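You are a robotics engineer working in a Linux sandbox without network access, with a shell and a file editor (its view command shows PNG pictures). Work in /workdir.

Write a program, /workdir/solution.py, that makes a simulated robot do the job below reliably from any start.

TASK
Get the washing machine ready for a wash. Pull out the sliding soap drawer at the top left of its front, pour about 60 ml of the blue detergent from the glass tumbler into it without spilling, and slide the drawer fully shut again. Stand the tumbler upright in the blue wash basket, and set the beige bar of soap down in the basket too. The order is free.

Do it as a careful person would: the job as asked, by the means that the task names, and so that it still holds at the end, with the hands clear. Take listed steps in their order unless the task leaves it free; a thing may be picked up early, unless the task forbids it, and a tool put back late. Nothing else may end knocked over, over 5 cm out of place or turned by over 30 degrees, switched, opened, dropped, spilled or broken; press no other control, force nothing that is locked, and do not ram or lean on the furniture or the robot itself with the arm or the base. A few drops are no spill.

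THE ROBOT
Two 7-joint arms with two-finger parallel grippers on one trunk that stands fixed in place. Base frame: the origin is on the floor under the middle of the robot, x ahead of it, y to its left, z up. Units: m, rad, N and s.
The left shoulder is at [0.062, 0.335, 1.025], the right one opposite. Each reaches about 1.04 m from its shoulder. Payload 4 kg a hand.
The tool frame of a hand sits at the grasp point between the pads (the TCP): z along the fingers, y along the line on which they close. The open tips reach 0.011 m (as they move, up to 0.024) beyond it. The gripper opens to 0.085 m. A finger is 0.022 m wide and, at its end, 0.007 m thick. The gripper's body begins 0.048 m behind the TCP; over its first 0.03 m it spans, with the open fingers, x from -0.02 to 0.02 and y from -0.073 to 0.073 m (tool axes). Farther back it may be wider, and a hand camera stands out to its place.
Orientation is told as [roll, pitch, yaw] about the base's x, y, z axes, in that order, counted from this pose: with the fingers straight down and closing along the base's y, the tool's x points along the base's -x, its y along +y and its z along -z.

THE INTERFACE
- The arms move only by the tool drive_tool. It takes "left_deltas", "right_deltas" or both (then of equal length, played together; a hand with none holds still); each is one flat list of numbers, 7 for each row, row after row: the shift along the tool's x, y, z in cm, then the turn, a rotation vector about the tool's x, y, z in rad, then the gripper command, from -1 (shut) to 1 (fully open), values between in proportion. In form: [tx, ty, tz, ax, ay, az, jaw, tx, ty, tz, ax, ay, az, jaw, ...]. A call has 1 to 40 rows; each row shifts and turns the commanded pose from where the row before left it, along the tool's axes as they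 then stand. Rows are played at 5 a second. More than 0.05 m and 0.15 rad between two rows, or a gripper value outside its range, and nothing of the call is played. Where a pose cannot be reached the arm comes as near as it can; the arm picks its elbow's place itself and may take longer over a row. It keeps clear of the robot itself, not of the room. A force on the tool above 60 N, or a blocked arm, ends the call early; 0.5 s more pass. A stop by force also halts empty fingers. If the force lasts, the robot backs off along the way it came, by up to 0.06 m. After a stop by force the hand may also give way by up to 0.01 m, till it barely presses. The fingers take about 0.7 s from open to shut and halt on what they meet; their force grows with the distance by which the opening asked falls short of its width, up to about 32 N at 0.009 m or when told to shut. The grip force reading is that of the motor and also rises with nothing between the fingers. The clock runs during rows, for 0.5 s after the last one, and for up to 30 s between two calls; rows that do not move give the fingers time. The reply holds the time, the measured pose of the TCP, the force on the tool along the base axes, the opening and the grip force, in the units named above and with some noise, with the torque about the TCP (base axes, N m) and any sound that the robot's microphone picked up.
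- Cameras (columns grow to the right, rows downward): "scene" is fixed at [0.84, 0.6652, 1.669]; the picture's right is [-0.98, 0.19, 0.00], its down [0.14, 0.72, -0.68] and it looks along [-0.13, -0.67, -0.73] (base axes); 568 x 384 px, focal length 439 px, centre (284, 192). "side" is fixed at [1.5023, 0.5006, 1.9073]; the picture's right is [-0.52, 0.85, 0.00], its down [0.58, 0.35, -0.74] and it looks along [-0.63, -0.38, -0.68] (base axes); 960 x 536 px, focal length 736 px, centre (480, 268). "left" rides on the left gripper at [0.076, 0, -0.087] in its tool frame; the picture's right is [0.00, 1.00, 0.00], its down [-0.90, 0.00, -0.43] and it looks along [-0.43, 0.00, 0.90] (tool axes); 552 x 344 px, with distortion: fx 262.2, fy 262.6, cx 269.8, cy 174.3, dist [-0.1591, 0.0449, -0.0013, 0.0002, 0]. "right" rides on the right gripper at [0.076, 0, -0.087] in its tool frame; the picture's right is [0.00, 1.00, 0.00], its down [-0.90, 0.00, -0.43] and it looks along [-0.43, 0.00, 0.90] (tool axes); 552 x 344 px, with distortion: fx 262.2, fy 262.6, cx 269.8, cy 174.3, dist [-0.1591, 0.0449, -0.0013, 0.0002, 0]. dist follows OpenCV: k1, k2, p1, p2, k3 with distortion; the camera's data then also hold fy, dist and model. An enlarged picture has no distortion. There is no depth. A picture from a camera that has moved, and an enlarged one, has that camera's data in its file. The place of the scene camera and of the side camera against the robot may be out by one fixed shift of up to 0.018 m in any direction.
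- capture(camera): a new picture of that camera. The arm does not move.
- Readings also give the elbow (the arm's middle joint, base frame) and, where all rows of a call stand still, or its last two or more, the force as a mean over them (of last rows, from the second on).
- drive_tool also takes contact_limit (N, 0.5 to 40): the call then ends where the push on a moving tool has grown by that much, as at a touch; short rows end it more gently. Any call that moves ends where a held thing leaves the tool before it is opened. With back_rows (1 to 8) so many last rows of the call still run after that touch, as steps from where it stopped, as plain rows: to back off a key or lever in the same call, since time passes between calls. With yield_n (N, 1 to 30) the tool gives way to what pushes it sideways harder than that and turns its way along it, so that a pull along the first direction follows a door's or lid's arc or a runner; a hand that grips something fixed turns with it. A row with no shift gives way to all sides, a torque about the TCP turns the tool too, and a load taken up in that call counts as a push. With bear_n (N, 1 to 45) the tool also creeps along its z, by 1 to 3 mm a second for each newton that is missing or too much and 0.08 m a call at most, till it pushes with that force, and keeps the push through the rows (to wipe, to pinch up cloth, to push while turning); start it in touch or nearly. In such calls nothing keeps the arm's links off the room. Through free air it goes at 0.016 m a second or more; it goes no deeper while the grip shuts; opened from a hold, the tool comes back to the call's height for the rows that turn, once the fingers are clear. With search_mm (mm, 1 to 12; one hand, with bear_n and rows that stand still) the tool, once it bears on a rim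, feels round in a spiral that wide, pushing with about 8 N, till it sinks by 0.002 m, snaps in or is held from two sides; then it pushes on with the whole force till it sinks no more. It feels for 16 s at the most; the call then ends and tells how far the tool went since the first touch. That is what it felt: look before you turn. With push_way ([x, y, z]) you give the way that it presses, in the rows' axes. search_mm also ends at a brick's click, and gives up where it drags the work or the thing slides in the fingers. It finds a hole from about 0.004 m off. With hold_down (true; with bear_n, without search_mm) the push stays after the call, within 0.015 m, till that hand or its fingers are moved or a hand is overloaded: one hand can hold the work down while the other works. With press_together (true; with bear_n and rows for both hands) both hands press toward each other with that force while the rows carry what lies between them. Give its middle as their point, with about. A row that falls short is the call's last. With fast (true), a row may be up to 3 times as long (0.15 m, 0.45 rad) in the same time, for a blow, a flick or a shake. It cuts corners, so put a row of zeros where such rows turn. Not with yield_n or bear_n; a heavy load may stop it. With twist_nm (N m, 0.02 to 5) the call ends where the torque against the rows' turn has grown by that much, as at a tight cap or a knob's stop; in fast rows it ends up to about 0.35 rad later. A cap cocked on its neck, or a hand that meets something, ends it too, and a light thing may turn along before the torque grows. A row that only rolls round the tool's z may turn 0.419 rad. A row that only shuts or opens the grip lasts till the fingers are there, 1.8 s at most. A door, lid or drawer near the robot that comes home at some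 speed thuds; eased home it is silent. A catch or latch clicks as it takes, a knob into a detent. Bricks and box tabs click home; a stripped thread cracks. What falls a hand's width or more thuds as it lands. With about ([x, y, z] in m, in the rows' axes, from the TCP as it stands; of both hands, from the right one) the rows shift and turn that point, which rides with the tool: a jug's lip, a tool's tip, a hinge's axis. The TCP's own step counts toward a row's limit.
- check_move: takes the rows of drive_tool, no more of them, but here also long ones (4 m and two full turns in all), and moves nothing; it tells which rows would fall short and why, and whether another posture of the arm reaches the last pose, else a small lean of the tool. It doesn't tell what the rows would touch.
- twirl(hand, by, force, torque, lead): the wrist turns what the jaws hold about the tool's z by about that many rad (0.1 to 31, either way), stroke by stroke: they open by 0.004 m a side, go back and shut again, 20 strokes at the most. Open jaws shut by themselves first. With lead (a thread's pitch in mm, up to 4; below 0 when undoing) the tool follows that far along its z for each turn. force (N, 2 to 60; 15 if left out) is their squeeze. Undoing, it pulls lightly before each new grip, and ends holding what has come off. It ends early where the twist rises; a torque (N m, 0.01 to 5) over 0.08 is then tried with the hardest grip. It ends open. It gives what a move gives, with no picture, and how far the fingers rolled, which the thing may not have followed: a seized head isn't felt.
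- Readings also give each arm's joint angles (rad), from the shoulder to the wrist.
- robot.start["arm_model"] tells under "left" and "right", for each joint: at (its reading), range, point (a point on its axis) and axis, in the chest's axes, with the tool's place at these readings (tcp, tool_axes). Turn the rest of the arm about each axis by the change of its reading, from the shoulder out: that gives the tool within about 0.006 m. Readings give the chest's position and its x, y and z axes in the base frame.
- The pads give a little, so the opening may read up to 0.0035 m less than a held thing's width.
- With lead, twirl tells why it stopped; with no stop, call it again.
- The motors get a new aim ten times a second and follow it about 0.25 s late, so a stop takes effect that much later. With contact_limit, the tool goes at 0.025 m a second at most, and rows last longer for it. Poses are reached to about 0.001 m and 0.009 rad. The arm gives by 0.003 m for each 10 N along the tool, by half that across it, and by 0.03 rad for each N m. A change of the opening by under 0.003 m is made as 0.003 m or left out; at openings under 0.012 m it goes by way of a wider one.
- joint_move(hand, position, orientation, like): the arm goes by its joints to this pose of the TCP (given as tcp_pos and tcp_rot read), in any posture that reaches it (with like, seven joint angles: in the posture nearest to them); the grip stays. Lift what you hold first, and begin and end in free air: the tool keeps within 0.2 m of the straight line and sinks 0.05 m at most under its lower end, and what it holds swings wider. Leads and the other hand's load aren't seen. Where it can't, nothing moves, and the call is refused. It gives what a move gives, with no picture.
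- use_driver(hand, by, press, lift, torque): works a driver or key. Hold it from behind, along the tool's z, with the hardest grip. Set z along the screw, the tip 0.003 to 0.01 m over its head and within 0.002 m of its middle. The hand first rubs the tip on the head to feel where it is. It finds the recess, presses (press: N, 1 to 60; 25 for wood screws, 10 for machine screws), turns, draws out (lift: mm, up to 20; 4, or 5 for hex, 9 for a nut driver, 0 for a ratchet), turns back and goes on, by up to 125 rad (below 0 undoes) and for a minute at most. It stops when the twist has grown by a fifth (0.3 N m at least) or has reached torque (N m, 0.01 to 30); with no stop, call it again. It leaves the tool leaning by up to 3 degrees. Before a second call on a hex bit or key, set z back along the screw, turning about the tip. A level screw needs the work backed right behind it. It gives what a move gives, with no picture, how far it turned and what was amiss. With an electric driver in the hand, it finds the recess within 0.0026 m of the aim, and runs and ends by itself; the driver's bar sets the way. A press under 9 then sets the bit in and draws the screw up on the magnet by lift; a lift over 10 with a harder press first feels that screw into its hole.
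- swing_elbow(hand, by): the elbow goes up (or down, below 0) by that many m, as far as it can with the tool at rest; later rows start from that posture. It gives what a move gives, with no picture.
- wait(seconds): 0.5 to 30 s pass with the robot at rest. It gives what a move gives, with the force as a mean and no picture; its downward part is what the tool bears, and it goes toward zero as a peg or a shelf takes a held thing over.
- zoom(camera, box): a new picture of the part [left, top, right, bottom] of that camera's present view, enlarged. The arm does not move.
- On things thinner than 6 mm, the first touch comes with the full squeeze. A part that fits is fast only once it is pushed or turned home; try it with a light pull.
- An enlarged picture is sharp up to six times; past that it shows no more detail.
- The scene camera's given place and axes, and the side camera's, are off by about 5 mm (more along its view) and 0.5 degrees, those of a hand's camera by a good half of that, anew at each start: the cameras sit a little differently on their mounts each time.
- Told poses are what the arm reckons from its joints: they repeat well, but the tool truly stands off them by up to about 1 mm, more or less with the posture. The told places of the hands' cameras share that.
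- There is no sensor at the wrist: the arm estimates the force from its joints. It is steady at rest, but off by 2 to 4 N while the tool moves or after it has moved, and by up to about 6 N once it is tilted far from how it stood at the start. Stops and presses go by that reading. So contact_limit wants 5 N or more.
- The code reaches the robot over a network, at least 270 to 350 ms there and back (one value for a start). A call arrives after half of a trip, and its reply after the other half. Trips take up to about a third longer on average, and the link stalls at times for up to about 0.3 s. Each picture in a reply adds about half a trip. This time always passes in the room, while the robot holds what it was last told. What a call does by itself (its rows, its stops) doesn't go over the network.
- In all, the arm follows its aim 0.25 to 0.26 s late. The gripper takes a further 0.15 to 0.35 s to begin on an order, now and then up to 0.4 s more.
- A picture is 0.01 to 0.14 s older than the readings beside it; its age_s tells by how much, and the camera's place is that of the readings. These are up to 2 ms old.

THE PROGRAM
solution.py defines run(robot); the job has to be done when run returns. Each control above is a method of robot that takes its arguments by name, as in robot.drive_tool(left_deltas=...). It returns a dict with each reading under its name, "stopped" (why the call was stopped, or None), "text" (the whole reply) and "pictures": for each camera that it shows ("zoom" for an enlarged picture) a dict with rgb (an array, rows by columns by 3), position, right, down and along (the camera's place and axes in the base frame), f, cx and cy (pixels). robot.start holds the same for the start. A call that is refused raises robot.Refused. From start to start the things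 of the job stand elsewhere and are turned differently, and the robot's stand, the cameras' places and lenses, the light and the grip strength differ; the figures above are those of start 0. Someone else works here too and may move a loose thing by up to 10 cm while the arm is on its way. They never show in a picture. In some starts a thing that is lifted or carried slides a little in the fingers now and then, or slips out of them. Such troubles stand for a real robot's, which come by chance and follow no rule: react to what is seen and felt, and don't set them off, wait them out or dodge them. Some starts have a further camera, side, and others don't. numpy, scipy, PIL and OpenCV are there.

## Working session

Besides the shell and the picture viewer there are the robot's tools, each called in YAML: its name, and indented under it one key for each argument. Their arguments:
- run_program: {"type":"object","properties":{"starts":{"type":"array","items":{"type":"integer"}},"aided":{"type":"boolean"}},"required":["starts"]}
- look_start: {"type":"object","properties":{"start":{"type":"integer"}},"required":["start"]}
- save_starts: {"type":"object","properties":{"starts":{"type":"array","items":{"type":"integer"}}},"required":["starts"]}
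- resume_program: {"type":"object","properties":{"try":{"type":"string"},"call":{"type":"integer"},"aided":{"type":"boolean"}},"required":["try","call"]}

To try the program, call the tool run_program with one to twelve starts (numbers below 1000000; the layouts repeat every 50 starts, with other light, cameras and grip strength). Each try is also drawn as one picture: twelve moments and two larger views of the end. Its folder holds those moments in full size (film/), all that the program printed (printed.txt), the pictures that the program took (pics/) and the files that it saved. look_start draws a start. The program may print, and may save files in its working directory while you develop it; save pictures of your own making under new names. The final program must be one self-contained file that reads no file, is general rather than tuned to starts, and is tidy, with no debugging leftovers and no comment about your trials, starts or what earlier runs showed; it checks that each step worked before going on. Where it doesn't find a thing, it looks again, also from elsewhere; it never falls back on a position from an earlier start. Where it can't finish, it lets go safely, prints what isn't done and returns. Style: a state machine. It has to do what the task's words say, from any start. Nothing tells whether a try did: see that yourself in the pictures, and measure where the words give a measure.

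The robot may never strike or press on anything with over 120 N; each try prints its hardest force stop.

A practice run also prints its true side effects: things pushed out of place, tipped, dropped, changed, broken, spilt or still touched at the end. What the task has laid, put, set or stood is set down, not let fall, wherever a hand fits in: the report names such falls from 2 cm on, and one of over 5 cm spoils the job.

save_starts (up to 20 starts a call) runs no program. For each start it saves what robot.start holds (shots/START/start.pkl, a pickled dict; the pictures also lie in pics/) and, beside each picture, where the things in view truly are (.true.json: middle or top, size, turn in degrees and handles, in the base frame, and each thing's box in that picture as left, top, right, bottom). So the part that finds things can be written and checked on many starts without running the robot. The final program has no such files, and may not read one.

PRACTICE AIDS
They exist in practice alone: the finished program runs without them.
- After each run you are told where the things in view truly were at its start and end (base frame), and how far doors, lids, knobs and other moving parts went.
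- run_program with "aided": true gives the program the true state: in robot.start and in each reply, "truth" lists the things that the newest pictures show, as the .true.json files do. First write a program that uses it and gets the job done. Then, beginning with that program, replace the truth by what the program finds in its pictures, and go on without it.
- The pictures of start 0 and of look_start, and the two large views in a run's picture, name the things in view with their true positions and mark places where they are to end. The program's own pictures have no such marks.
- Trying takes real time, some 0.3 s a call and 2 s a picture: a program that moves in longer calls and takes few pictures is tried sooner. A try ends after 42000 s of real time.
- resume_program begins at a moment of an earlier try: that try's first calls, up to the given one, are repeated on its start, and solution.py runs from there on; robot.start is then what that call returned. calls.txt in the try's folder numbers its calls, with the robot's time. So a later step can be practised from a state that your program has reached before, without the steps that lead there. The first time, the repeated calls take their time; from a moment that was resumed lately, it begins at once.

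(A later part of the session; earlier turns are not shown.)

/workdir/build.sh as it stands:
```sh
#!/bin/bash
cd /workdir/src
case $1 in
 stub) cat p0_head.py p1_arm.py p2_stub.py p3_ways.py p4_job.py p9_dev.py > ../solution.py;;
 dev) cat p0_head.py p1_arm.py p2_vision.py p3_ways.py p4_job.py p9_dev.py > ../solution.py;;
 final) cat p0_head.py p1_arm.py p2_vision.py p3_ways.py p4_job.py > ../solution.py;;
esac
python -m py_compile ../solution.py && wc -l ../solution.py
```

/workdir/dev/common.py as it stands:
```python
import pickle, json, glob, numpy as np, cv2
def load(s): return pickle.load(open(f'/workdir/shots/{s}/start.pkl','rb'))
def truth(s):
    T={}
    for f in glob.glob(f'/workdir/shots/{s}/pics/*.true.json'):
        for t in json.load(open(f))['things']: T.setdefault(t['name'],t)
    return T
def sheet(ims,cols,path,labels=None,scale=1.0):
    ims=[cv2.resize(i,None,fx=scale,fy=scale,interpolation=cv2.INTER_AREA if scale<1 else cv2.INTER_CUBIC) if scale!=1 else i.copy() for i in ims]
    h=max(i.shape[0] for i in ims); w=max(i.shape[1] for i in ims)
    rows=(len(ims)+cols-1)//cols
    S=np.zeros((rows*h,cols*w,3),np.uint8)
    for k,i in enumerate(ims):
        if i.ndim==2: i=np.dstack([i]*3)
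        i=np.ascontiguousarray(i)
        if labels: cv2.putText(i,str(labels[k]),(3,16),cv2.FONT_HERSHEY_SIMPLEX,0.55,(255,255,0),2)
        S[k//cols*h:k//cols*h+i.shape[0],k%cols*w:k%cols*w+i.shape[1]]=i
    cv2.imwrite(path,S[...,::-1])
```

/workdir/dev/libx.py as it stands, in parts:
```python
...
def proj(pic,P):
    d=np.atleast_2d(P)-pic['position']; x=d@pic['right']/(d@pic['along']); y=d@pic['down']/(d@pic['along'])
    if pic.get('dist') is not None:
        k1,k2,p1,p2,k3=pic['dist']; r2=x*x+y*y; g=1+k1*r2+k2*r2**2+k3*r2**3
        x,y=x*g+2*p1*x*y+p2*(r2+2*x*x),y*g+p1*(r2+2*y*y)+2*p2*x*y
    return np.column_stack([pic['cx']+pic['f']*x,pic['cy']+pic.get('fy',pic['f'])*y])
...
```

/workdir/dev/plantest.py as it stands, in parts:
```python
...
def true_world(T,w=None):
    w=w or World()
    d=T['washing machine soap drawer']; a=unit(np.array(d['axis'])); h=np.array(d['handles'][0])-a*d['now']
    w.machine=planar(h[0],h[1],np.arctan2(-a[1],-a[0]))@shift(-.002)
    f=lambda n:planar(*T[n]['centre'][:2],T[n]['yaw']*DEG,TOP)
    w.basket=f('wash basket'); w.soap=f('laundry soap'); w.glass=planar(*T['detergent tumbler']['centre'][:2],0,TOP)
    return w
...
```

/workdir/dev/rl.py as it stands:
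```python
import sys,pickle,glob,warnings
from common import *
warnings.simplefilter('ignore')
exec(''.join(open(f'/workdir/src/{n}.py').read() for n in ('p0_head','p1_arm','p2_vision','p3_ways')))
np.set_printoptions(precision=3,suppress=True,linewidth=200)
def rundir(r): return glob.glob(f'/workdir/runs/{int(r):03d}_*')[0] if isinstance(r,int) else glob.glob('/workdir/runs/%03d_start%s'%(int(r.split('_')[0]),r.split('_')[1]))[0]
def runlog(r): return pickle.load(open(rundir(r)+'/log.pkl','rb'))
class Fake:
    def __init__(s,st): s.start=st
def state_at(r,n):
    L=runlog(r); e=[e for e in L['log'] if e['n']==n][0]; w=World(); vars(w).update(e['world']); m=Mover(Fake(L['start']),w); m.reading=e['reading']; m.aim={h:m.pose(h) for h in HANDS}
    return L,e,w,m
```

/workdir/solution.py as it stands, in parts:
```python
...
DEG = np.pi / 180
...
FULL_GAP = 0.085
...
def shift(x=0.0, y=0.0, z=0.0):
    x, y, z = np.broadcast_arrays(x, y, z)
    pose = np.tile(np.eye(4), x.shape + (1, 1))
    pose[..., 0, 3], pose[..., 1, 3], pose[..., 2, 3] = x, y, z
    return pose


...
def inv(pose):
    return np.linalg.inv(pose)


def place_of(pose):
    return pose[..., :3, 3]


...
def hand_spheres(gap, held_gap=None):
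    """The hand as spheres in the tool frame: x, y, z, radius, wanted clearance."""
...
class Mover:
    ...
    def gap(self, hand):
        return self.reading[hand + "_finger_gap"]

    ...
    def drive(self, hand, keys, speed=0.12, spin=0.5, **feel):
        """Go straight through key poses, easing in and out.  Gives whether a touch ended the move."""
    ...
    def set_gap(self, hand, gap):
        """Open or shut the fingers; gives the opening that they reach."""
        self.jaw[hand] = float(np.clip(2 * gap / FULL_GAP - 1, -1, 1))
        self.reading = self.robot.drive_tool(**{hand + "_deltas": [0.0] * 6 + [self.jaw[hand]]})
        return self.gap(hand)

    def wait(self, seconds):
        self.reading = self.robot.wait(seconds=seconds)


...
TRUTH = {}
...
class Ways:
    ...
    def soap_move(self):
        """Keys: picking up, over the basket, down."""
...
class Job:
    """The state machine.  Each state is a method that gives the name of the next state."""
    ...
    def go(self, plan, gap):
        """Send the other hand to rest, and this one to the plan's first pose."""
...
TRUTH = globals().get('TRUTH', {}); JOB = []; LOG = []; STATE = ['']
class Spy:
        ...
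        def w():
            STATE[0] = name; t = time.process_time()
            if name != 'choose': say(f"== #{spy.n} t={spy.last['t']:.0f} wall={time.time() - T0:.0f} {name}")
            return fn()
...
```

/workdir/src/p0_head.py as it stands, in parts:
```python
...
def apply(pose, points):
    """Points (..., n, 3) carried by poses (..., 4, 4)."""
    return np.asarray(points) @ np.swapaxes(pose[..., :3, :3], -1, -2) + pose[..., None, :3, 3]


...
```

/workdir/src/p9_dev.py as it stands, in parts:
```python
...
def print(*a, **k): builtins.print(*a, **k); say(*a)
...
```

```bash
cd /workdir/dev; cat > t1.py <<'E'
from rl import *
for r in ('13_31','12_31','13_1'):
    L=runlog(r); print(r); last=None
    for x in L['log'][:34]:
        h=x['hand'] or 'left'; R=x['reading']
        t=[t for t in x['truth'] or [] if t['name']=='laundry soap']
        c=t and (t[0]['centre'],t[0]['yaw'],t[0]['tilt'])
        if x['n']>8 and (r=='13_31' or (c and c!=last)): print('  ',x['n'],x['state'][:9],x['call'][:5],round(R['t']),R[h+'_tcp_pos'],R[h+'_finger_gap'],c or '',(R['stopped'] or '')[:50],[l for l in x['text'].split('\n') if 'heard' in l] or '')
        last=c or last
E
python t1.py
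```

```text
13_31
   9 take_soap joint 29 [0.4381, 0.363, 1.0242] 0.0853 ([0.464, 0.322, 0.87], 122.0, 0)  
   10 take_soap drive 32 [0.4638, 0.3211, 0.8797] 0.0853 ([0.464, 0.322, 0.87], 122.0, 0)  
   11 take_soap drive 33 [0.4639, 0.3215, 0.8799] 0.0547 ([0.464, 0.322, 0.87], 122.0, 0)  
   12 take_soap drive 35 [0.4645, 0.3214, 0.8946] 0.0544 ([0.464, 0.321, 0.87], 122.0, 0)  
   13 take_soap drive 37 [0.4636, 0.3221, 0.895] 0.0547 ([0.463, 0.323, 0.87], 122.0, 0)  
   14 take_soap captu 37 [0.4636, 0.3221, 0.895] 0.0547 ([0.463, 0.323, 0.87], 122.0, 0)  
   15 take_soap drive 39 [0.4643, 0.3224, 0.8803] 0.0547 ([0.463, 0.324, 0.87], 122.0, 0)  
   16 take_soap drive 41 [0.4642, 0.3223, 0.8802] 0.0666 ([0.463, 0.324, 0.87], 122.0, 0)  
   17 take_soap drive 42 [0.4642, 0.3224, 0.8803] 0.0544 ([0.463, 0.324, 0.87], 122.0, 0)  
   18 take_soap drive 44 [0.4639, 0.3224, 0.8952] 0.0541 ([0.463, 0.324, 0.882], 122.0, 5)  
   19 take_soap drive 45 [0.4681, 0.3214, 0.8942] 0.0541 ([0.466, 0.324, 0.877], 122.0, 9) stopped in row 1 (left hand): the held thing left  
   20 recover drive 46 [0.4684, 0.3213, 0.8941] 0.0853 ([0.468, 0.322, 0.87], 122.0, 0)  
   21 find_thin captu 46 [0.4684, 0.3213, 0.8941] 0.0853 ([0.468, 0.322, 0.87], 122.0, 0)  
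   22 find_thin captu 46 [0.4684, 0.3213, 0.8941] 0.0853 ([0.468, 0.322, 0.87], 122.0, 0)  
   23 find_thin captu 46 [0.4684, 0.3213, 0.8941] 0.0853 ([0.468, 0.322, 0.87], 122.0, 0)  
   24 take_soap joint 52 [0.4419, 0.3631, 1.0243] 0.0853 ([0.468, 0.322, 0.87], 122.0, 0)  
   25 take_soap drive 55 [0.4679, 0.3217, 0.8799] 0.0853 ([0.468, 0.255, 0.87], 123.0, 0)  
   26 take_soap drive 56 [0.4678, 0.3219, 0.8801] 0.0541 ([0.472, 0.253, 0.87], 122.0, 0)  
   27 take_soap drive 58 [0.4681, 0.3218, 0.895] 0.0541 ([0.472, 0.252, 0.87], 122.0, 0)  
   28 take_soap drive 60 [0.4679, 0.3217, 0.8949] 0.0541 ([0.481, 0.245, 0.87], 115.0, 0)  
   29 take_soap captu 60 [0.4679, 0.3217, 0.8949] 0.0541 ([0.481, 0.245, 0.87], 115.0, 0)  
   30 take_soap drive 62 [0.4678, 0.3217, 0.8797] 0.0541 ([0.481, 0.245, 0.87], 115.0, 0)  
   31 take_soap drive 64 [0.4679, 0.3216, 0.8799] 0.066 ([0.481, 0.245, 0.87], 115.0, 0)  
   32 take_soap drive 65 [0.4679, 0.3216, 0.8799] 0.053 ([0.481, 0.245, 0.87], 115.0, 0)  
   33 take_soap drive 67 [0.4679, 0.3217, 0.8955] 0.053 ([0.481, 0.245, 0.87], 115.0, 0)  
   34 take_soap drive 69 [0.4682, 0.3221, 0.8945] 0.053 ([0.482, 0.244, 0.87], 114.0, 0)  
12_31
   17 take_soap drive 42 [0.464, 0.3221, 0.8951] 0.0476 ([0.464, 0.322, 0.884], 122.0, 0)  
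   18 take_soap drive 44 [0.4638, 0.3225, 1.0146] 0.0476 ([0.464, 0.322, 1.004], 122.0, 0)  
   19 stow drive 52 [0.7494, 0.5297, 1.0147] 0.0476 ([0.75, 0.53, 1.004], -100.0, 0)  
   21 stow drive 58 [0.7497, 0.5294, 0.8992] 0.0476 ([0.75, 0.53, 0.888], -100.0, 0)  
   22 stow drive 62 [0.7496, 0.5296, 0.8847] 0.0476 ([0.75, 0.53, 0.874], -100.0, 0)  
   23 stow drive 64 [0.7494, 0.5292, 0.8847] 0.07 ([0.749, 0.53, 0.874], -100.0, 0)  
13_1
   18 take_soap drive 49 [0.6666, -0.2181, 0.9031] 0.0543 ([0.668, -0.219, 0.87], 103.0, 0)  
   19 take_soap drive 51 [0.6668, -0.2182, 0.9029] 0.0548 ([0.668, -0.218, 0.87], 102.0, 0)  
   21 take_soap drive 53 [0.6668, -0.2178, 0.8872] 0.0548 ([0.668, -0.218, 0.87], 103.0, 0)  
   24 take_soap drive 58 [0.6669, -0.2182, 0.9024] 0.054 ([0.668, -0.219, 0.876], 103.0, 8)  
   25 take_soap drive 60 [0.6668, -0.2179, 0.9033] 0.054 ([0.668, -0.217, 0.87], 102.0, 0)  
   26 take_soap captu 60 [0.6668, -0.2179, 0.9033] 0.054 ([0.668, -0.217, 0.87], 103.0, 0)  
   27 take_soap drive 63 [0.6685, -0.2166, 0.8884] 0.0543 ([0.67, -0.216, 0.87], 103.0, 0)  
   28 take_soap drive 65 [0.6668, -0.2177, 0.8881] 0.0659 ([0.669, -0.217, 0.87], 103.0, 0)  
   29 take_soap drive 67 [0.6671, -0.2183, 0.8872] 0.054 ([0.668, -0.217, 0.87], 103.0, 0) stopped in row 1 (left hand): the held thing left  
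```

```bash
cd /workdir/dev; cat > t1.py <<'E'
from rl import *
L=runlog('13_1')
for x in L['log'][15:]:
    h=x['hand'] or 'left'; R=x['reading']
    if x['call']=='drive_tool' and len(x['kw'][h+'_deltas'])==7: print(x['n'],h,R[h+'_tcp_pos'],np.round(R[h+'_tcp_rot'],2),'cmd %.4f'%((x['kw'][h+'_deltas'][6]+1)*.0425),R[h+'_finger_gap'],R[h+'_gripper_force'])
E
python t1.py; cd ..; cat > dev/x1.py <<'E'

def exp_take(self):
    m=self.mover; w=self.world
    plan = m.plan(*self.ways.soap_move(), hand_spheres(FULL_GAP, .055), skip=('soap',))
    self.go(plan, FULL_GAP); h=self.hand
    m.drive(h, plan.keys[1:3]); G=inv(w.soap)@plan.keys[2]
    print('grip',place_of(G),'dip %.0f'%(-np.arcsin(G[2,2])/DEG))
    def st():
        t=TRUTH['laundry soap']
        return f"gap {m.gap(h):.4f} F {m.reading[h+'_gripper_force']} z {t['centre'][2]} tilt {t['tilt']}"
    for g in (0.050,0.0485,0.047,0.050):
        m.set_gap(h,g); a=f"{m.gap(h):.4f} {m.reading[h+'_gripper_force']}"
        m.drive(h, [shift(z=0.02)@plan.keys[2]],speed=.04); m.wait(6); print(g,a,st())
        m.drive(h, plan.keys[2],speed=.04); m.set_gap(h,0.066)
    self.reached=lambda g:True
    return 'end'
Job.take_soap=exp_take
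E
./build.sh stub; cat dev/x1.py >> solution.py
```

```text
17 left [0.6663, -0.2178, 0.8879] [-0.    0.91  1.79] cmd 0.0545 0.0548 1.3
22 left [0.6669, -0.218, 0.8883] [-0.    0.91  1.79] cmd 0.0660 0.0664 0.1
23 left [0.6669, -0.218, 0.8882] [-0.    0.91  1.79] cmd 0.0535 0.054 1.1
28 left [0.6668, -0.2177, 0.8881] [-0.    0.91  1.79] cmd 0.0660 0.0659 0.1
29 left [0.6671, -0.2183, 0.8872] [0.   0.91 1.8 ] cmd 0.0525 0.054 1.5
31 left [0.6668, -0.2184, 0.8898] [0.   0.91 1.8 ] cmd 0.0850 0.0853 0.1
37 left [0.668, -0.2167, 0.8878] [0.   0.91 1.8 ] cmd 0.0545 0.0543 0.1
42 left [0.6681, -0.2167, 0.8879] [0.   0.91 1.8 ] cmd 0.0660 0.0664 0.1
43 left [0.6681, -0.2167, 0.8878] [0.   0.91 1.8 ] cmd 0.0535 0.0532 0.0
48 left [0.6676, -0.2172, 0.8881] [0.   0.91 1.8 ] cmd 0.0660 0.0664 0.0
49 left [0.6677, -0.2172, 0.8882] [0.   0.91 1.8 ] cmd 0.0525 0.0529 1.6
54 left [0.6687, -0.2167, 0.8874] [0.   0.91 1.8 ] cmd 0.0660 0.0664 0.0
55 left [0.6685, -0.2166, 0.8884] [0.   0.91 1.8 ] cmd 0.0515 0.0521 1.8
60 left [0.6677, -0.217, 0.8876] [0.   0.91 1.8 ] cmd 0.0660 0.0664 0.1
61 left [0.668, -0.2169, 0.8881] [-0.    0.91  1.8 ] cmd 0.0505 0.0516 3.8
66 left [0.6676, -0.2174, 0.8901] [0.   0.91 1.8 ] cmd 0.0660 0.0664 0.1
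1446 ../solution.py
```

run_program:
  starts: [1,7,48]
  aided: true

```text
start 1: the program ran to its end; ended at 100 s after 36 calls; force stops 0; side effects: none; picture: runs/014_start1/film.png
truly, at the start (base frame, m): washing machine soap drawer middle [0.647, 0.136, 0.77], slid to 0.0 (shut 0.0, open 0.2); detergent tumbler middle [0.693, 0.14, 0.895], turned -20.0 degrees; wash basket middle [0.975, 0.104, 0.905], turned -101.0 degrees; laundry soap middle [0.667, -0.218, 0.87], turned 103.0 degrees; washing machine program dial middle [0.556, -0.045, 0.776], turned to -0.0 degrees (shut 0.0, open 315.0)
truly, at the end (base frame, m): washing machine soap drawer middle [0.647, 0.136, 0.77], slid to 0.0 (shut 0.0, open 0.2); detergent tumbler middle [0.693, 0.14, 0.895], turned -20.0 degrees; wash basket middle [0.975, 0.104, 0.905], turned -101.0 degrees; laundry soap middle [0.669, -0.219, 0.87], turned 103.0 degrees; washing machine power button middle [0.564, -0.2, 0.76], slid to -0.0 (shut 0.0, open 0.002); washing machine start button middle [0.564, -0.305, 0.76], slid to -0.0 (shut 0.0, open 0.002); washing machine program dial middle [0.556, -0.045, 0.776], turned to -0.0 degrees (shut 0.0, open 315.0); red pepper middle [0.716, -0.502, 0.815], turned -90.0 degrees; red pepper middle [0.936, -0.502, 0.815], turned -90.0 degrees
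truly, parts that move: washing machine soap drawer slides from 0 (shut) to 200 (open) mm: 0 at the start, 0 to 0 on the way, 0 at the end; washing machine program dial turns from 0 (shut) to 315 (open) degrees: -0 at the start, -0 to -0 on the way, -0 at the end; washing machine power button slides from 0 (shut) to 2 (open) mm: -0 at the start, -0 to -0 on the way, -0 at the end; washing machine start button slides from 0 (shut) to 2 (open) mm: -0 at the start, -0 to -0 on the way, -0 at the end
grip [-0.     0.     0.038] dip 38
0.05 0.0529 7.4 gap 0.0529 F 7.2 z 0.889 tilt 0
0.0485 0.0521 12.6 gap 0.0521 F 12.8 z 0.889 tilt 0
0.047 0.0516 16.4 gap 0.0516 F 16.4 z 0.889 tilt 0
0.05 0.0524 8.3 gap 0.0524 F 8.0 z 0.89 tilt 0
== end #36 t=100 wall=213

start 7: the program ran to its end; ended at 110 s after 38 calls; force stops 0; side effects: none; picture: runs/014_start7/film.png
truly, at the start (base frame, m): washing machine soap drawer middle [0.685, -0.497, 0.77], slid to 0.0 (shut 0.0, open 0.2); detergent tumbler middle [0.661, -0.556, 0.895], turned 55.0 degrees; wash basket middle [0.622, -0.821, 0.905], turned 0.0 degrees; laundry soap middle [0.337, -0.47, 0.87], turned -90.0 degrees; washing machine power button middle [0.35, -0.414, 0.76], slid to -0.0 (shut 0.0, open 0.002)
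truly, at the end (base frame, m): washing machine soap drawer middle [0.685, -0.497, 0.77], slid to 0.0 (shut 0.0, open 0.2); detergent tumbler middle [0.661, -0.556, 0.895], turned 55.0 degrees; wash basket middle [0.622, -0.821, 0.905], turned 0.0 degrees; laundry soap middle [0.337, -0.469, 0.87], turned -90.0 degrees; washing machine power button middle [0.35, -0.414, 0.76], slid to -0.0 (shut 0.0, open 0.002); washing machine program dial middle [0.505, -0.406, 0.776], turned to -0.0 degrees (shut 0.0, open 315.0); red pepper middle [0.048, -0.566, 0.815], turned 180.0 degrees; red pepper middle [0.048, -0.786, 0.815], turned 180.0 degrees
truly, parts that move: washing machine soap drawer slides from 0 (shut) to 200 (open) mm: 0 at the start, 0 to 0 on the way, 0 at the end; washing machine power button slides from 0 (shut) to 2 (open) mm: -0 at the start, -0 to -0 on the way, -0 at the end; washing machine program dial turns from 0 (shut) to 315 (open) degrees: -0 at the start, -0 to -0 on the way, -0 at the end; pepper roaster lid turns from 0 (shut) to 100 (open) degrees: -0 at the start, -0 to -0 on the way, -0 at the end; pepper roaster dial turns from 0 (shut) to 180 (open) degrees: 0 at the start, 0 to 0 on the way, 0 at the end
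grip [0.   0.   0.03] dip 55
0.05 0.0528 5.6 gap 0.0528 F 5.6 z 0.89 tilt 0
0.0485 0.0525 8.1 gap 0.0519 F 8.5 z 0.89 tilt 0
0.047 0.0519 10.7 gap 0.0519 F 10.5 z 0.89 tilt 0
0.05 0.0528 6.7 gap 0.0525 F 5.9 z 0.889 tilt 0
== end #38 t=110 wall=223

start 48: the program ran to its end; ended at 107 s after 39 calls; force stops 0; side effects: none; picture: runs/014_start48/film.png
truly, at the start (base frame, m): washing machine soap drawer middle [0.836, 0.133, 0.77], slid to 0.0 (shut 0.0, open 0.2); detergent tumbler middle [0.877, 0.113, 0.895], turned -135.0 degrees; wash basket middle [1.006, -0.117, 0.905], turned 73.0 degrees; laundry soap middle [0.612, -0.127, 0.87], turned 30.0 degrees; washing machine start button middle [0.466, -0.119, 0.76], slid to -0.0 (shut 0.0, open 0.002); red pepper middle [0.434, -0.366, 0.815], turned -135.0 degrees
truly, at the end (base frame, m): washing machine soap drawer middle [0.836, 0.133, 0.77], slid to 0.0 (shut 0.0, open 0.2); detergent tumbler middle [0.877, 0.113, 0.895], turned -135.0 degrees; wash basket middle [1.006, -0.117, 0.905], turned 73.0 degrees; laundry soap middle [0.615, -0.126, 0.87], turned 30.0 degrees; washing machine program dial middle [0.644, 0.07, 0.776], turned to -0.0 degrees (shut 0.0, open 315.0); red pepper middle [0.434, -0.366, 0.815], turned -135.0 degrees; red pepper middle [0.59, -0.521, 0.815], turned -135.0 degrees
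truly, parts that move: washing machine soap drawer slides from 0 (shut) to 200 (open) mm: 0 at the start, 0 to 0 on the way, 0 at the end; washing machine start button slides from 0 (shut) to 2 (open) mm: -0 at the start, -0 to -0 on the way, -0 at the end; pepper roaster lid turns from 0 (shut) to 100 (open) degrees: -0 at the start, -0 to -0 on the way, -0 at the end; pepper roaster dial turns from 0 (shut) to 180 (open) degrees: 0 at the start, 0 to 0 on the way, 0 at the end; washing machine program dial turns from 0 (shut) to 315 (open) degrees: -0 at the start, -0 to -0 on the way, -0 at the end; washing machine power button slides from 0 (shut) to 2 (open) mm: -0 at the start, -0 to -0 on the way, -0 at the end
grip [0.    0.    0.038] dip 38
0.05 0.0524 8.6 gap 0.0524 F 7.9 z 0.89 tilt 0
0.0485 0.0520 12.8 gap 0.0520 F 13.0 z 0.89 tilt 0
0.047 0.0512 17.0 gap 0.0508 F 17.6 z 0.87 tilt 0
0.05 0.0524 6.4 gap 0.0524 F 6.2 z 0.876 tilt 0
== end #39 t=107 wall=226
```

```bash
cd /workdir/dev; cat > t1.py <<'E'
from rl import *
for r,n0 in (('14_48',22),('13_1',48)):
  L=runlog(r)
  for x in L['log'][n0:]:
    h=x['hand'] or 'left'; R=x['reading']; t=[t for t in x['truth'] or [] if t['name']=='laundry soap']
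    if x['call']!='capture': print(x['n'],x['call'][:4],round(R['t']),R[h+'_tcp_pos'],R[h+'_finger_gap'],R[h+'_gripper_force'],R[h+'_contact_force'][2],t and (t[0]['centre'],t[0]['yaw'],t[0]['tilt']),[l for l in x['text'].split('\n') if 'heard' in l] or '')
E
python t1.py
```

```text
23 driv 61 [0.6124, -0.1272, 0.8887] 0.0524 8.1 0.3 ([0.613, -0.127, 0.87], 30.0, 0) 
24 driv 63 [0.6125, -0.1273, 0.8887] 0.0664 0.1 1.2 ([0.613, -0.127, 0.87], 30.0, 0) 
25 driv 64 [0.6124, -0.1272, 0.8889] 0.052 12.8 1.7 ([0.613, -0.127, 0.87], 30.0, 0) 
26 driv 66 [0.612, -0.1271, 0.9081] 0.052 12.6 -0.5 ([0.613, -0.127, 0.889], 30.0, 0) 
27 wait 73 [0.6119, -0.1269, 0.9083] 0.052 13.0 -0.3 ([0.613, -0.127, 0.89], 30.0, 0) 
28 driv 75 [0.6119, -0.127, 0.8889] 0.052 13.1 2.8 ([0.613, -0.127, 0.87], 30.0, 0) 
29 driv 76 [0.6119, -0.1269, 0.889] 0.0668 0.1 1.9 ([0.613, -0.127, 0.87], 30.0, 0) 
30 driv 79 [0.6118, -0.1268, 0.888] 0.0512 17.0 1.2 ([0.613, -0.127, 0.87], 30.0, 0) 
31 driv 81 [0.6126, -0.1273, 0.9098] 0.0528 0.2 0.5 ([0.616, -0.126, 0.87], 30.0, 0) 
32 wait 88 [0.6117, -0.1271, 0.9097] 0.0508 17.6 2.7 ([0.616, -0.126, 0.87], 30.0, 0) 
33 driv 90 [0.613, -0.1267, 0.8955] 0.0512 18.6 12.9 ([0.617, -0.125, 0.87], 31.0, 0) 
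34 driv 93 [0.6126, -0.127, 0.8954] 0.0664 0.1 0.8 ([0.616, -0.126, 0.87], 30.0, 0) 
35 driv 94 [0.6126, -0.127, 0.8956] 0.0524 6.4 1.0 ([0.617, -0.126, 0.87], 31.0, 0) 
36 driv 96 [0.6108, -0.1271, 0.8997] 0.0524 6.1 -2.0 ([0.614, -0.126, 0.875], 30.0, 0) 
37 wait 103 [0.6108, -0.1275, 0.9005] 0.0524 6.2 -1.5 ([0.615, -0.126, 0.876], 30.0, 0) 
38 driv 105 [0.6123, -0.1271, 0.8923] 0.0524 6.7 4.5 ([0.615, -0.126, 0.87], 30.0, 0) 
39 driv 107 [0.6122, -0.1272, 0.8923] 0.066 0.1 0.0 ([0.615, -0.126, 0.87], 30.0, 0) 
49 driv 97 [0.6677, -0.2172, 0.8882] 0.0529 1.6 2.8 ([0.669, -0.216, 0.87], 102.0, 0) 
50 driv 99 [0.6682, -0.2165, 0.9029] 0.0529 0.9 -0.2 ([0.669, -0.217, 0.87], 103.0, 0) 
51 driv 101 [0.6681, -0.2174, 0.903] 0.0529 1.3 1.3 ([0.669, -0.215, 0.87], 102.0, 0) 
53 driv 104 [0.6685, -0.2168, 0.8874] 0.0529 1.4 1.8 ([0.669, -0.215, 0.87], 103.0, 0) 
54 driv 106 [0.6687, -0.2167, 0.8874] 0.0664 0.0 1.6 ([0.669, -0.215, 0.87], 103.0, 0) 
55 driv 107 [0.6685, -0.2166, 0.8884] 0.0521 1.8 1.4 ([0.669, -0.215, 0.87], 103.0, 0) 
56 driv 109 [0.6681, -0.2169, 0.903] 0.0521 1.8 -1.6 ([0.669, -0.216, 0.877], 103.0, 9) 
57 driv 111 [0.6675, -0.2171, 0.9028] 0.0521 2.6 -0.9 ([0.668, -0.215, 0.87], 102.0, 0) 
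59 driv 113 [0.6685, -0.2171, 0.8895] 0.0524 2.4 3.6 ([0.669, -0.215, 0.87], 103.0, 0) 
60 driv 115 [0.6677, -0.217, 0.8876] 0.0664 0.1 1.4 ([0.669, -0.215, 0.87], 103.0, 0) 
61 driv 116 [0.668, -0.2169, 0.8881] 0.0516 3.8 1.3 ([0.669, -0.215, 0.87], 103.0, 0) 
62 driv 118 [0.6682, -0.2169, 0.903] 0.0516 3.6 -2.9 ([0.669, -0.215, 0.885], 103.0, 0) 
63 driv 120 [0.6685, -0.2167, 0.9042] 0.0516 4.8 2.7 ([0.67, -0.217, 0.87], 102.0, 0) 
65 driv 122 [0.6678, -0.2175, 0.8906] 0.0516 4.6 5.0 ([0.669, -0.217, 0.87], 103.0, 0) 
66 driv 124 [0.6676, -0.2174, 0.8901] 0.0664 0.1 1.6 ([0.669, -0.217, 0.87], 103.0, 0) 
```

```bash
cd /workdir/dev; cat > t1.py <<'E'
from common import *
ss=[0,1,3,7,14,19,21,31,41,25,37,44]
sheet([load(s)['pictures']['scene']['rgb'] for s in ss],4,'a.png',ss,scale=0.66)
E
python t1.py
```

```text
(no output)
```

View /workdir/dev/a.png

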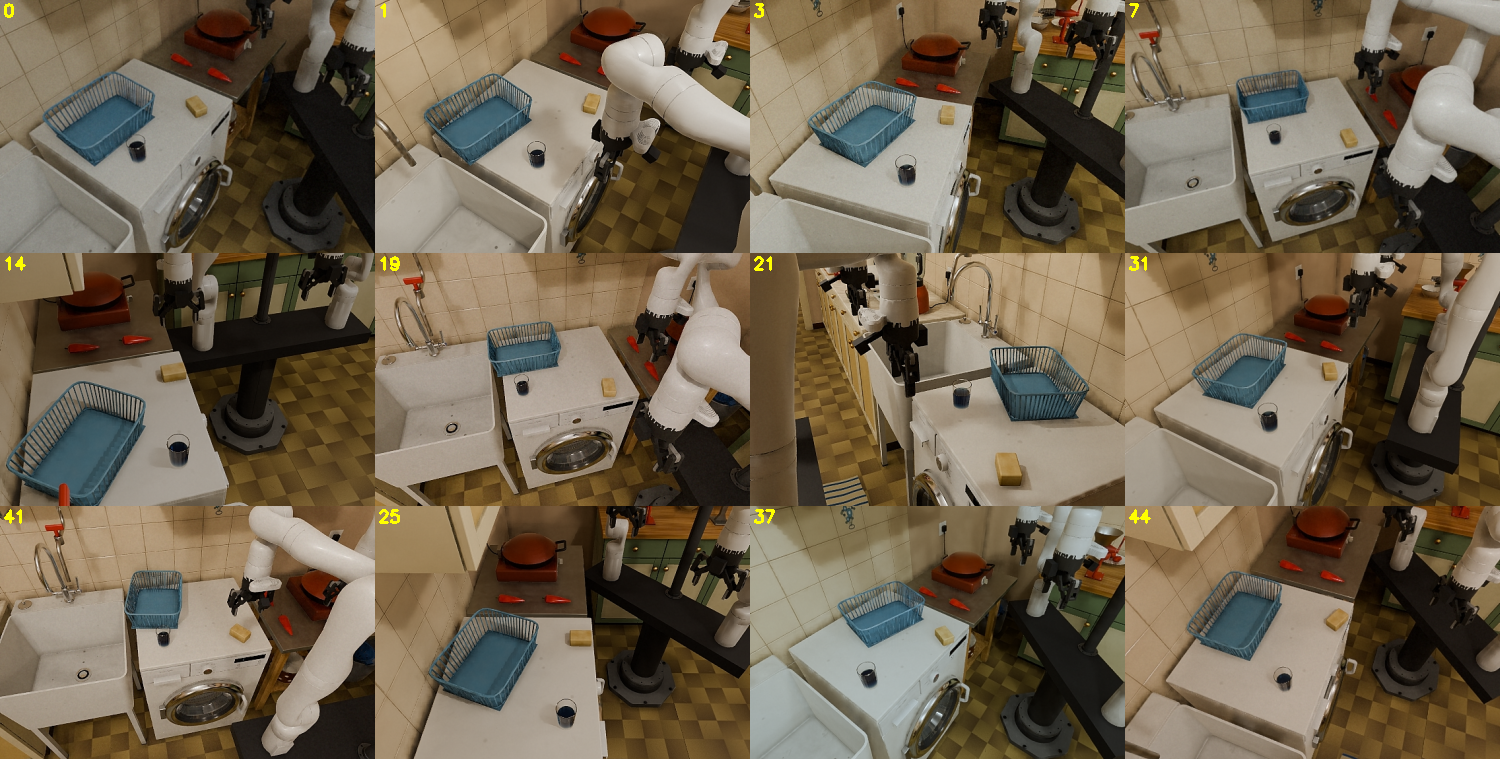

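```bash
cd /workdir/dev; cat >> rl.py <<'E'
def pics_of(r,pred=lambda e:True):
    """(entry, data dict with rgb) for each picture of a run"""
    L=runlog(r); d=rundir(r); out=[]
    for e in L['log']:
        if e['call'] in('capture','zoom') and pred(e):
            for k,p in e['pics'].items():
                im=cv2.imread(f"{d}/pics/{e['n']:03d}_{k}.png")
                out.append((e,dict(p,rgb=np.ascontiguousarray(im[...,::-1]))))
    return out
E
cat > t1.py <<'E'
from rl import *
ims=[];lab=[]
for r in ('11_2','12_1','12_7','12_31','12_48'):
    e,p=pics_of(r,lambda e:e['state']=='survey')[0]; ims.append(p['rgb']); lab.append(r)
for e,p in pics_of('11_2',lambda e:e['n'] in(18,22,28,33,56,58,62,67,77,89,90,108,112,120,125)): ims.append(p['rgb']); lab.append(f"{e['n']} {e['state']}")
sheet(ims,4,'a.png',lab,scale=0.72)
E
python t1.py
```

```text
[ WARN:0@0.381] global loadsave.cpp:275 findDecoder imread_('/workdir/runs/011_start2/pics/008_left.png'): can't open/read file: check file path/integrity
Traceback (most recent call last):
  File "/workdir/dev/t1.py", line 4, in <module>
    e,p=pics_of(r,lambda e:e['state']=='survey')[0]; ims.append(p['rgb']); lab.append(r)
        ~~~~~~~^^^^^^^^^^^^^^^^^^^^^^^^^^^^^^^^^
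  File "/workdir/dev/rl.py", line 20, in pics_of
    out.append((e,dict(p,rgb=np.ascontiguousarray(im[...,::-1]))))
                                                  ~~^^^^^^^^^^
TypeError: 'NoneType' object is not subscriptable
```

View /workdir/dev/a.png

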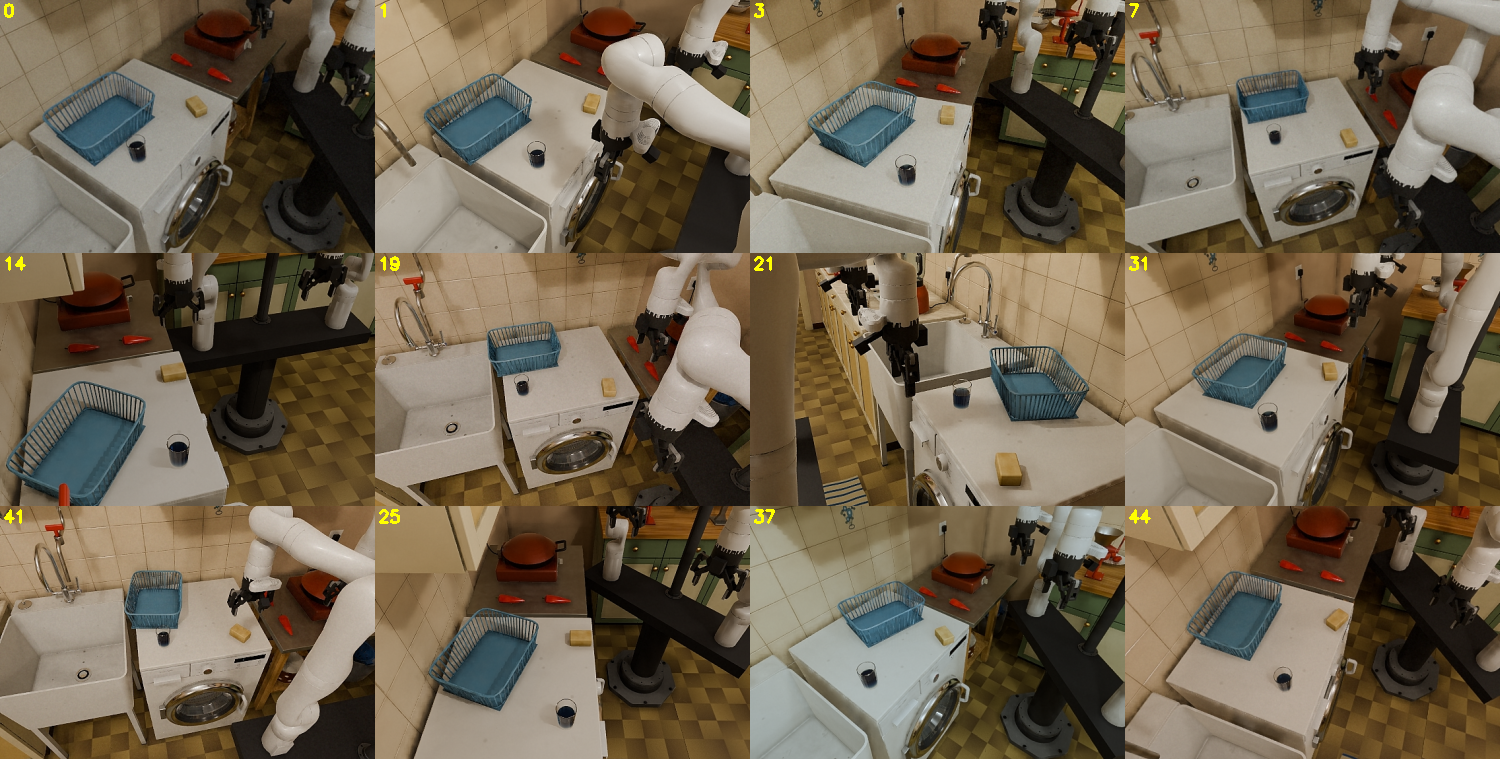

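```bash
cd /workdir; ls runs/011_start2/pics | grep png | tr '\n' ' '; echo; for r in 1 7 31 48; do ls runs/012_start$r/pics | grep png | tr '\n' ' '; echo; done; ls runs/014_start1/pics | tr '\n' ' '
```

```text
000_left.png 000_right.png 000_scene.png 000_side.png 011_left.png 012_left.png 014_left.png 015_left.png 024_right.png 027_right.png 029_right.png 038_right.png 045_right.png 076_left.png 077_left.png 079_zoom.png 081_left.png 083_left.png 089_left.png 092_left.png 094_left.png 097_left.png 099_left.png 101_left.png 107_left.png 110_left.png 115_left.png 116_zoom.png 138_right.png 141_right.png 143_right.png 148_right.png 151_right.png 152_right.png 158_right.png 
000_left.png 000_right.png 000_scene.png 000_side.png 010_right.png 011_right.png 012_right.png 013_right.png 021_left.png 024_left.png 026_left.png 033_left.png 034_left.png 035_left.png 037_left.png 040_left.png 042_left.png 049_left.png 050_left.png 051_left.png 053_left.png 056_left.png 058_left.png 065_left.png 066_left.png 067_left.png 069_left.png 072_left.png 074_left.png 080_left.png 081_left.png 082_left.png 085_left.png 087_left.png 090_left.png 096_left.png 097_left.png 127_right.png 128_right.png 129_zoom.png 131_right.png 133_right.png 139_right.png 141_right.png 144_right.png 146_right.png 148_right.png 151_right.png 157_right.png 159_right.png 165_right.png 166_zoom.png 176_right.png 177_right.png 186_right.png 187_right.png 197_right.png 198_right.png 207_right.png 208_right.png 217_right.png 218_right.png 226_left.png 228_left.png 230_left.png 236_left.png 238_left.png 239_left.png 244_left.png 
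000_left.png 000_right.png 000_scene.png 000_side.png 014_right.png 015_right.png 017_right.png 018_right.png 024_right.png 026_right.png 029_right.png 035_right.png 036_right.png 038_right.png 040_right.png 043_right.png 045_right.png 052_right.png 053_right.png 054_right.png 057_right.png 059_right.png 061_right.png 068_right.png 069_right.png 071_right.png 073_right.png 076_right.png 078_right.png 084_right.png 085_right.png 086_right.png 089_right.png 091_right.png 094_right.png 100_right.png 101_right.png 138_right.png 139_right.png 141_zoom.png 143_right.png 145_right.png 151_right.png 153_right.png 155_right.png 158_right.png 160_right.png 162_right.png 168_right.png 170_right.png 176_right.png 177_zoom.png 202_right.png 204_right.png 206_right.png 212_right.png 214_right.png 215_right.png 221_right.png 
000_left.png 000_right.png 000_scene.png 000_side.png 008_left.png 009_left.png 010_left.png 011_left.png 014_left.png 016_left.png 018_left.png 027_left.png 034_left.png 061_left.png 062_left.png 063_zoom.png 065_left.png 068_left.png 074_left.png 076_left.png 079_left.png 081_left.png 084_left.png 086_left.png 093_left.png 095_left.png 101_left.png 102_zoom.png 114_left.png 116_left.png 118_left.png 124_left.png 126_left.png 127_left.png 133_left.png 
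000_left.png 000_right.png 000_scene.png 000_side.png 011_left.png 012_left.png 014_left.png 015_left.png 026_right.png 028_right.png 031_right.png 037_right.png 038_right.png 040_right.png 042_right.png 045_right.png 047_right.png 054_right.png 055_right.png 056_right.png 058_right.png 061_right.png 063_right.png 070_right.png 071_right.png 072_right.png 074_right.png 077_right.png 079_right.png 085_right.png 086_right.png 087_right.png 090_right.png 092_right.png 095_right.png 101_right.png 102_right.png 129_left.png 130_left.png 131_zoom.png 133_left.png 136_left.png 141_left.png 144_left.png 146_left.png 148_left.png 151_left.png 153_left.png 159_left.png 162_left.png 167_left.png 168_zoom.png 187_right.png 189_right.png 192_right.png 197_right.png 199_right.png 200_right.png 206_right.png 
000_left.json 000_left.png 000_right.json 000_right.png 000_scene.json 000_scene.png 000_side.json 000_side.png 010_right.json 010_right.png 011_right.json 011_right.png 012_right.json 012_right.png 013_right.json 013_right.png 
```

```bash
cd /workdir/dev; python - <<'E'
s=open('rl.py').read(); a=s.index('def pics_of')
s=s[:a]+'''def pics_of(r,pred=lambda e:True):
    L=runlog(r); files=sorted(f for f in glob.glob(rundir(r)+'/pics/*.png') if '/000_' not in f); out=[]
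    es=[e for e in L['log'] if e['call'] in('capture','zoom')]
    assert len(es)==len(files),(len(es),len(files))
    for e,f in zip(es,files):
        if pred(e): out.append((e,dict(list(e['pics'].values())[0],rgb=np.ascontiguousarray(cv2.imread(f)[...,::-1]))))
    return out
'''
open('rl.py','w').write(s)
E
python t1.py
```

```text
(no output)
```

View /workdir/dev/a.png

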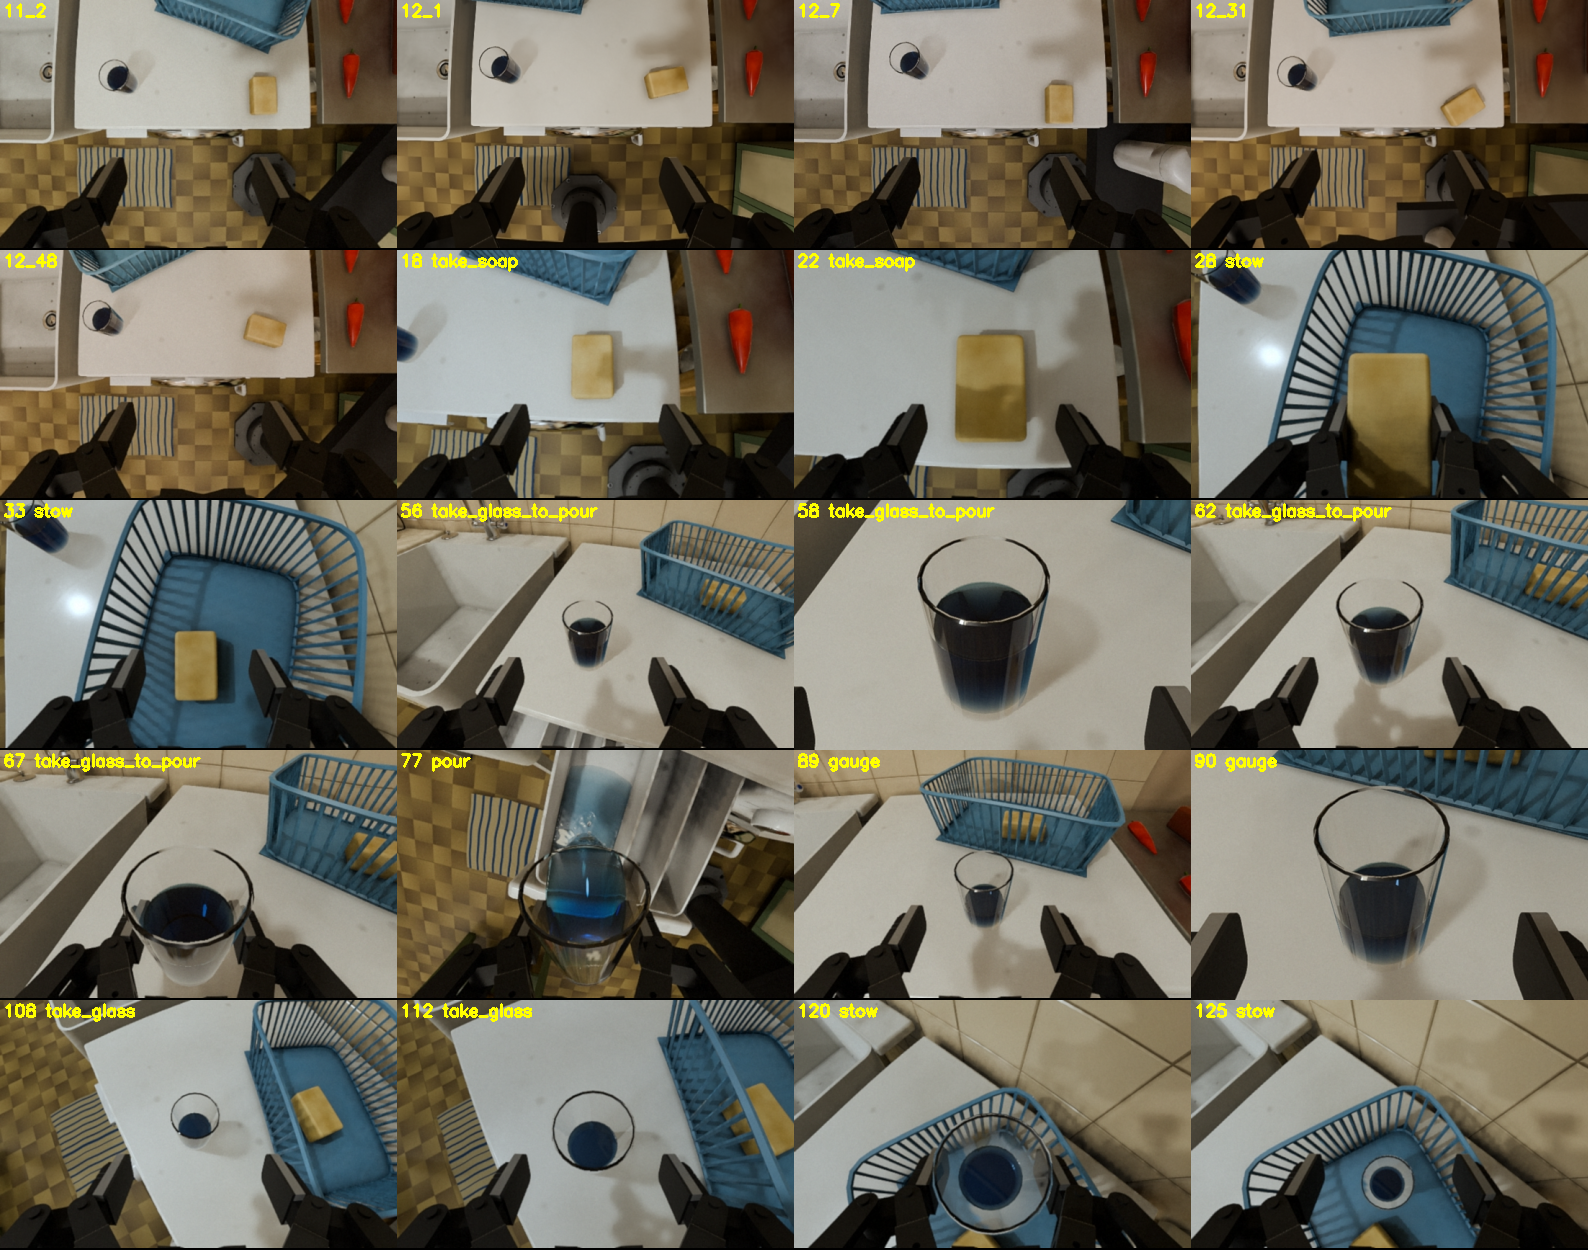

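```bash
cd /workdir/dev; cat > t1.py <<'E'
from meas import *
from plantest import true_world,apply
rows=[];models=set();D=[]
for s in range(50):
    S=load(s); w=true_world(truth(s))
    for k,p in S['pictures'].items():
        models.add((k,p.get('model'),p['rgb'].shape if k in('left','right') else 0))
        if k=='left': D.append([p['f'],p['cx'],p['cy'],*p.get('dist',np.zeros(5))])
    p=S['pictures']['scene']; im=cv2.blur(p['rgb'].astype(np.float32),(3,3))+1
    def col(P):
        uv=proj(p,P).round().astype(int); ok=(uv>=0).all(1)&(uv[:,0]<im.shape[1])&(uv[:,1]<im.shape[0])
        if ok.sum()<1: return [np.nan]*3
        c=np.median(im[uv[ok,1],uv[ok,0]],0); return [c.mean(),np.log(c[0]/c[2]),np.log(c[1]/np.sqrt(c[0]*c[2]))]
    g=lambda xs,ys,z:apply(w.machine,[(x,y,zz) for x in xs for y in ys for zz in z])
    top=col(g(np.linspace(.06,.2,4),np.linspace(-.25,-.1,4),[.85]))
    rel=lambda c:[c[0]/top[0],c[1]-top[1],c[2]-top[2]]
    rows.append(top+rel(col(g([.6],np.linspace(-.4,.1,6),[1,1.05,1.1])))+rel(col(g(np.linspace(.1,.5,5),[-.56,-.68],[.8])))+rel(col(apply(w.soap,[(0,0,.04)])))+rel(col(apply(w.basket,[(0,0,.0),(.03,0,0),(-.03,0,0)])))+rel(col(apply(w.glass,[(0,0,.04)]))))
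rows=np.array(rows); print(models); print(np.min(D,0),np.max(D,0))
for i,n in enumerate('top wall counter soap basket liquid'.split()): print(n,*[np.nanpercentile(rows[:,3*i+j],[0,10,50,90,100]).round(2) for j in range(3)])
E
python t1.py
```

```text
{('scene', None, 0), ('side', None, 0), ('right', 'radial', (344, 552, 3)), ('left', 'radial', (344, 552, 3))}
[262.2  269.8  174.3   -0.16   0.04  -0.     0.     0.  ] [262.2  269.8  174.3   -0.16   0.04  -0.     0.     0.  ]
top [149.81 156.75 170.43 189.05 208.35] [-0.04  0.06  0.13  0.18  0.25] [-0.01  0.    0.01  0.02  0.03]
wall [0.75 0.78 0.82 0.9  0.96] [0.17 0.19 0.27 0.32 0.36] [0.01 0.03 0.04 0.05 0.06]
counter [0.28 0.3  0.35 0.66 0.71] [0.05 0.22 0.5  0.67 0.98] [-0.44 -0.13  0.02  0.07  0.09]
soap [0.51 0.71 0.76 0.83 0.98] [0.01 0.48 0.63 0.78 0.96] [0.   0.1  0.15 0.2  0.26]
basket [0.35 0.48 0.52 0.62 0.69] [-0.76 -0.72 -0.62 -0.54  0.43] [0.04 0.1  0.13 0.16 0.16]
liquid [0.09 0.12 0.2  0.45 0.63] [-1.49 -0.61 -0.03  0.14  0.29] [-0.17 -0.13 -0.05 -0.    0.02]
```

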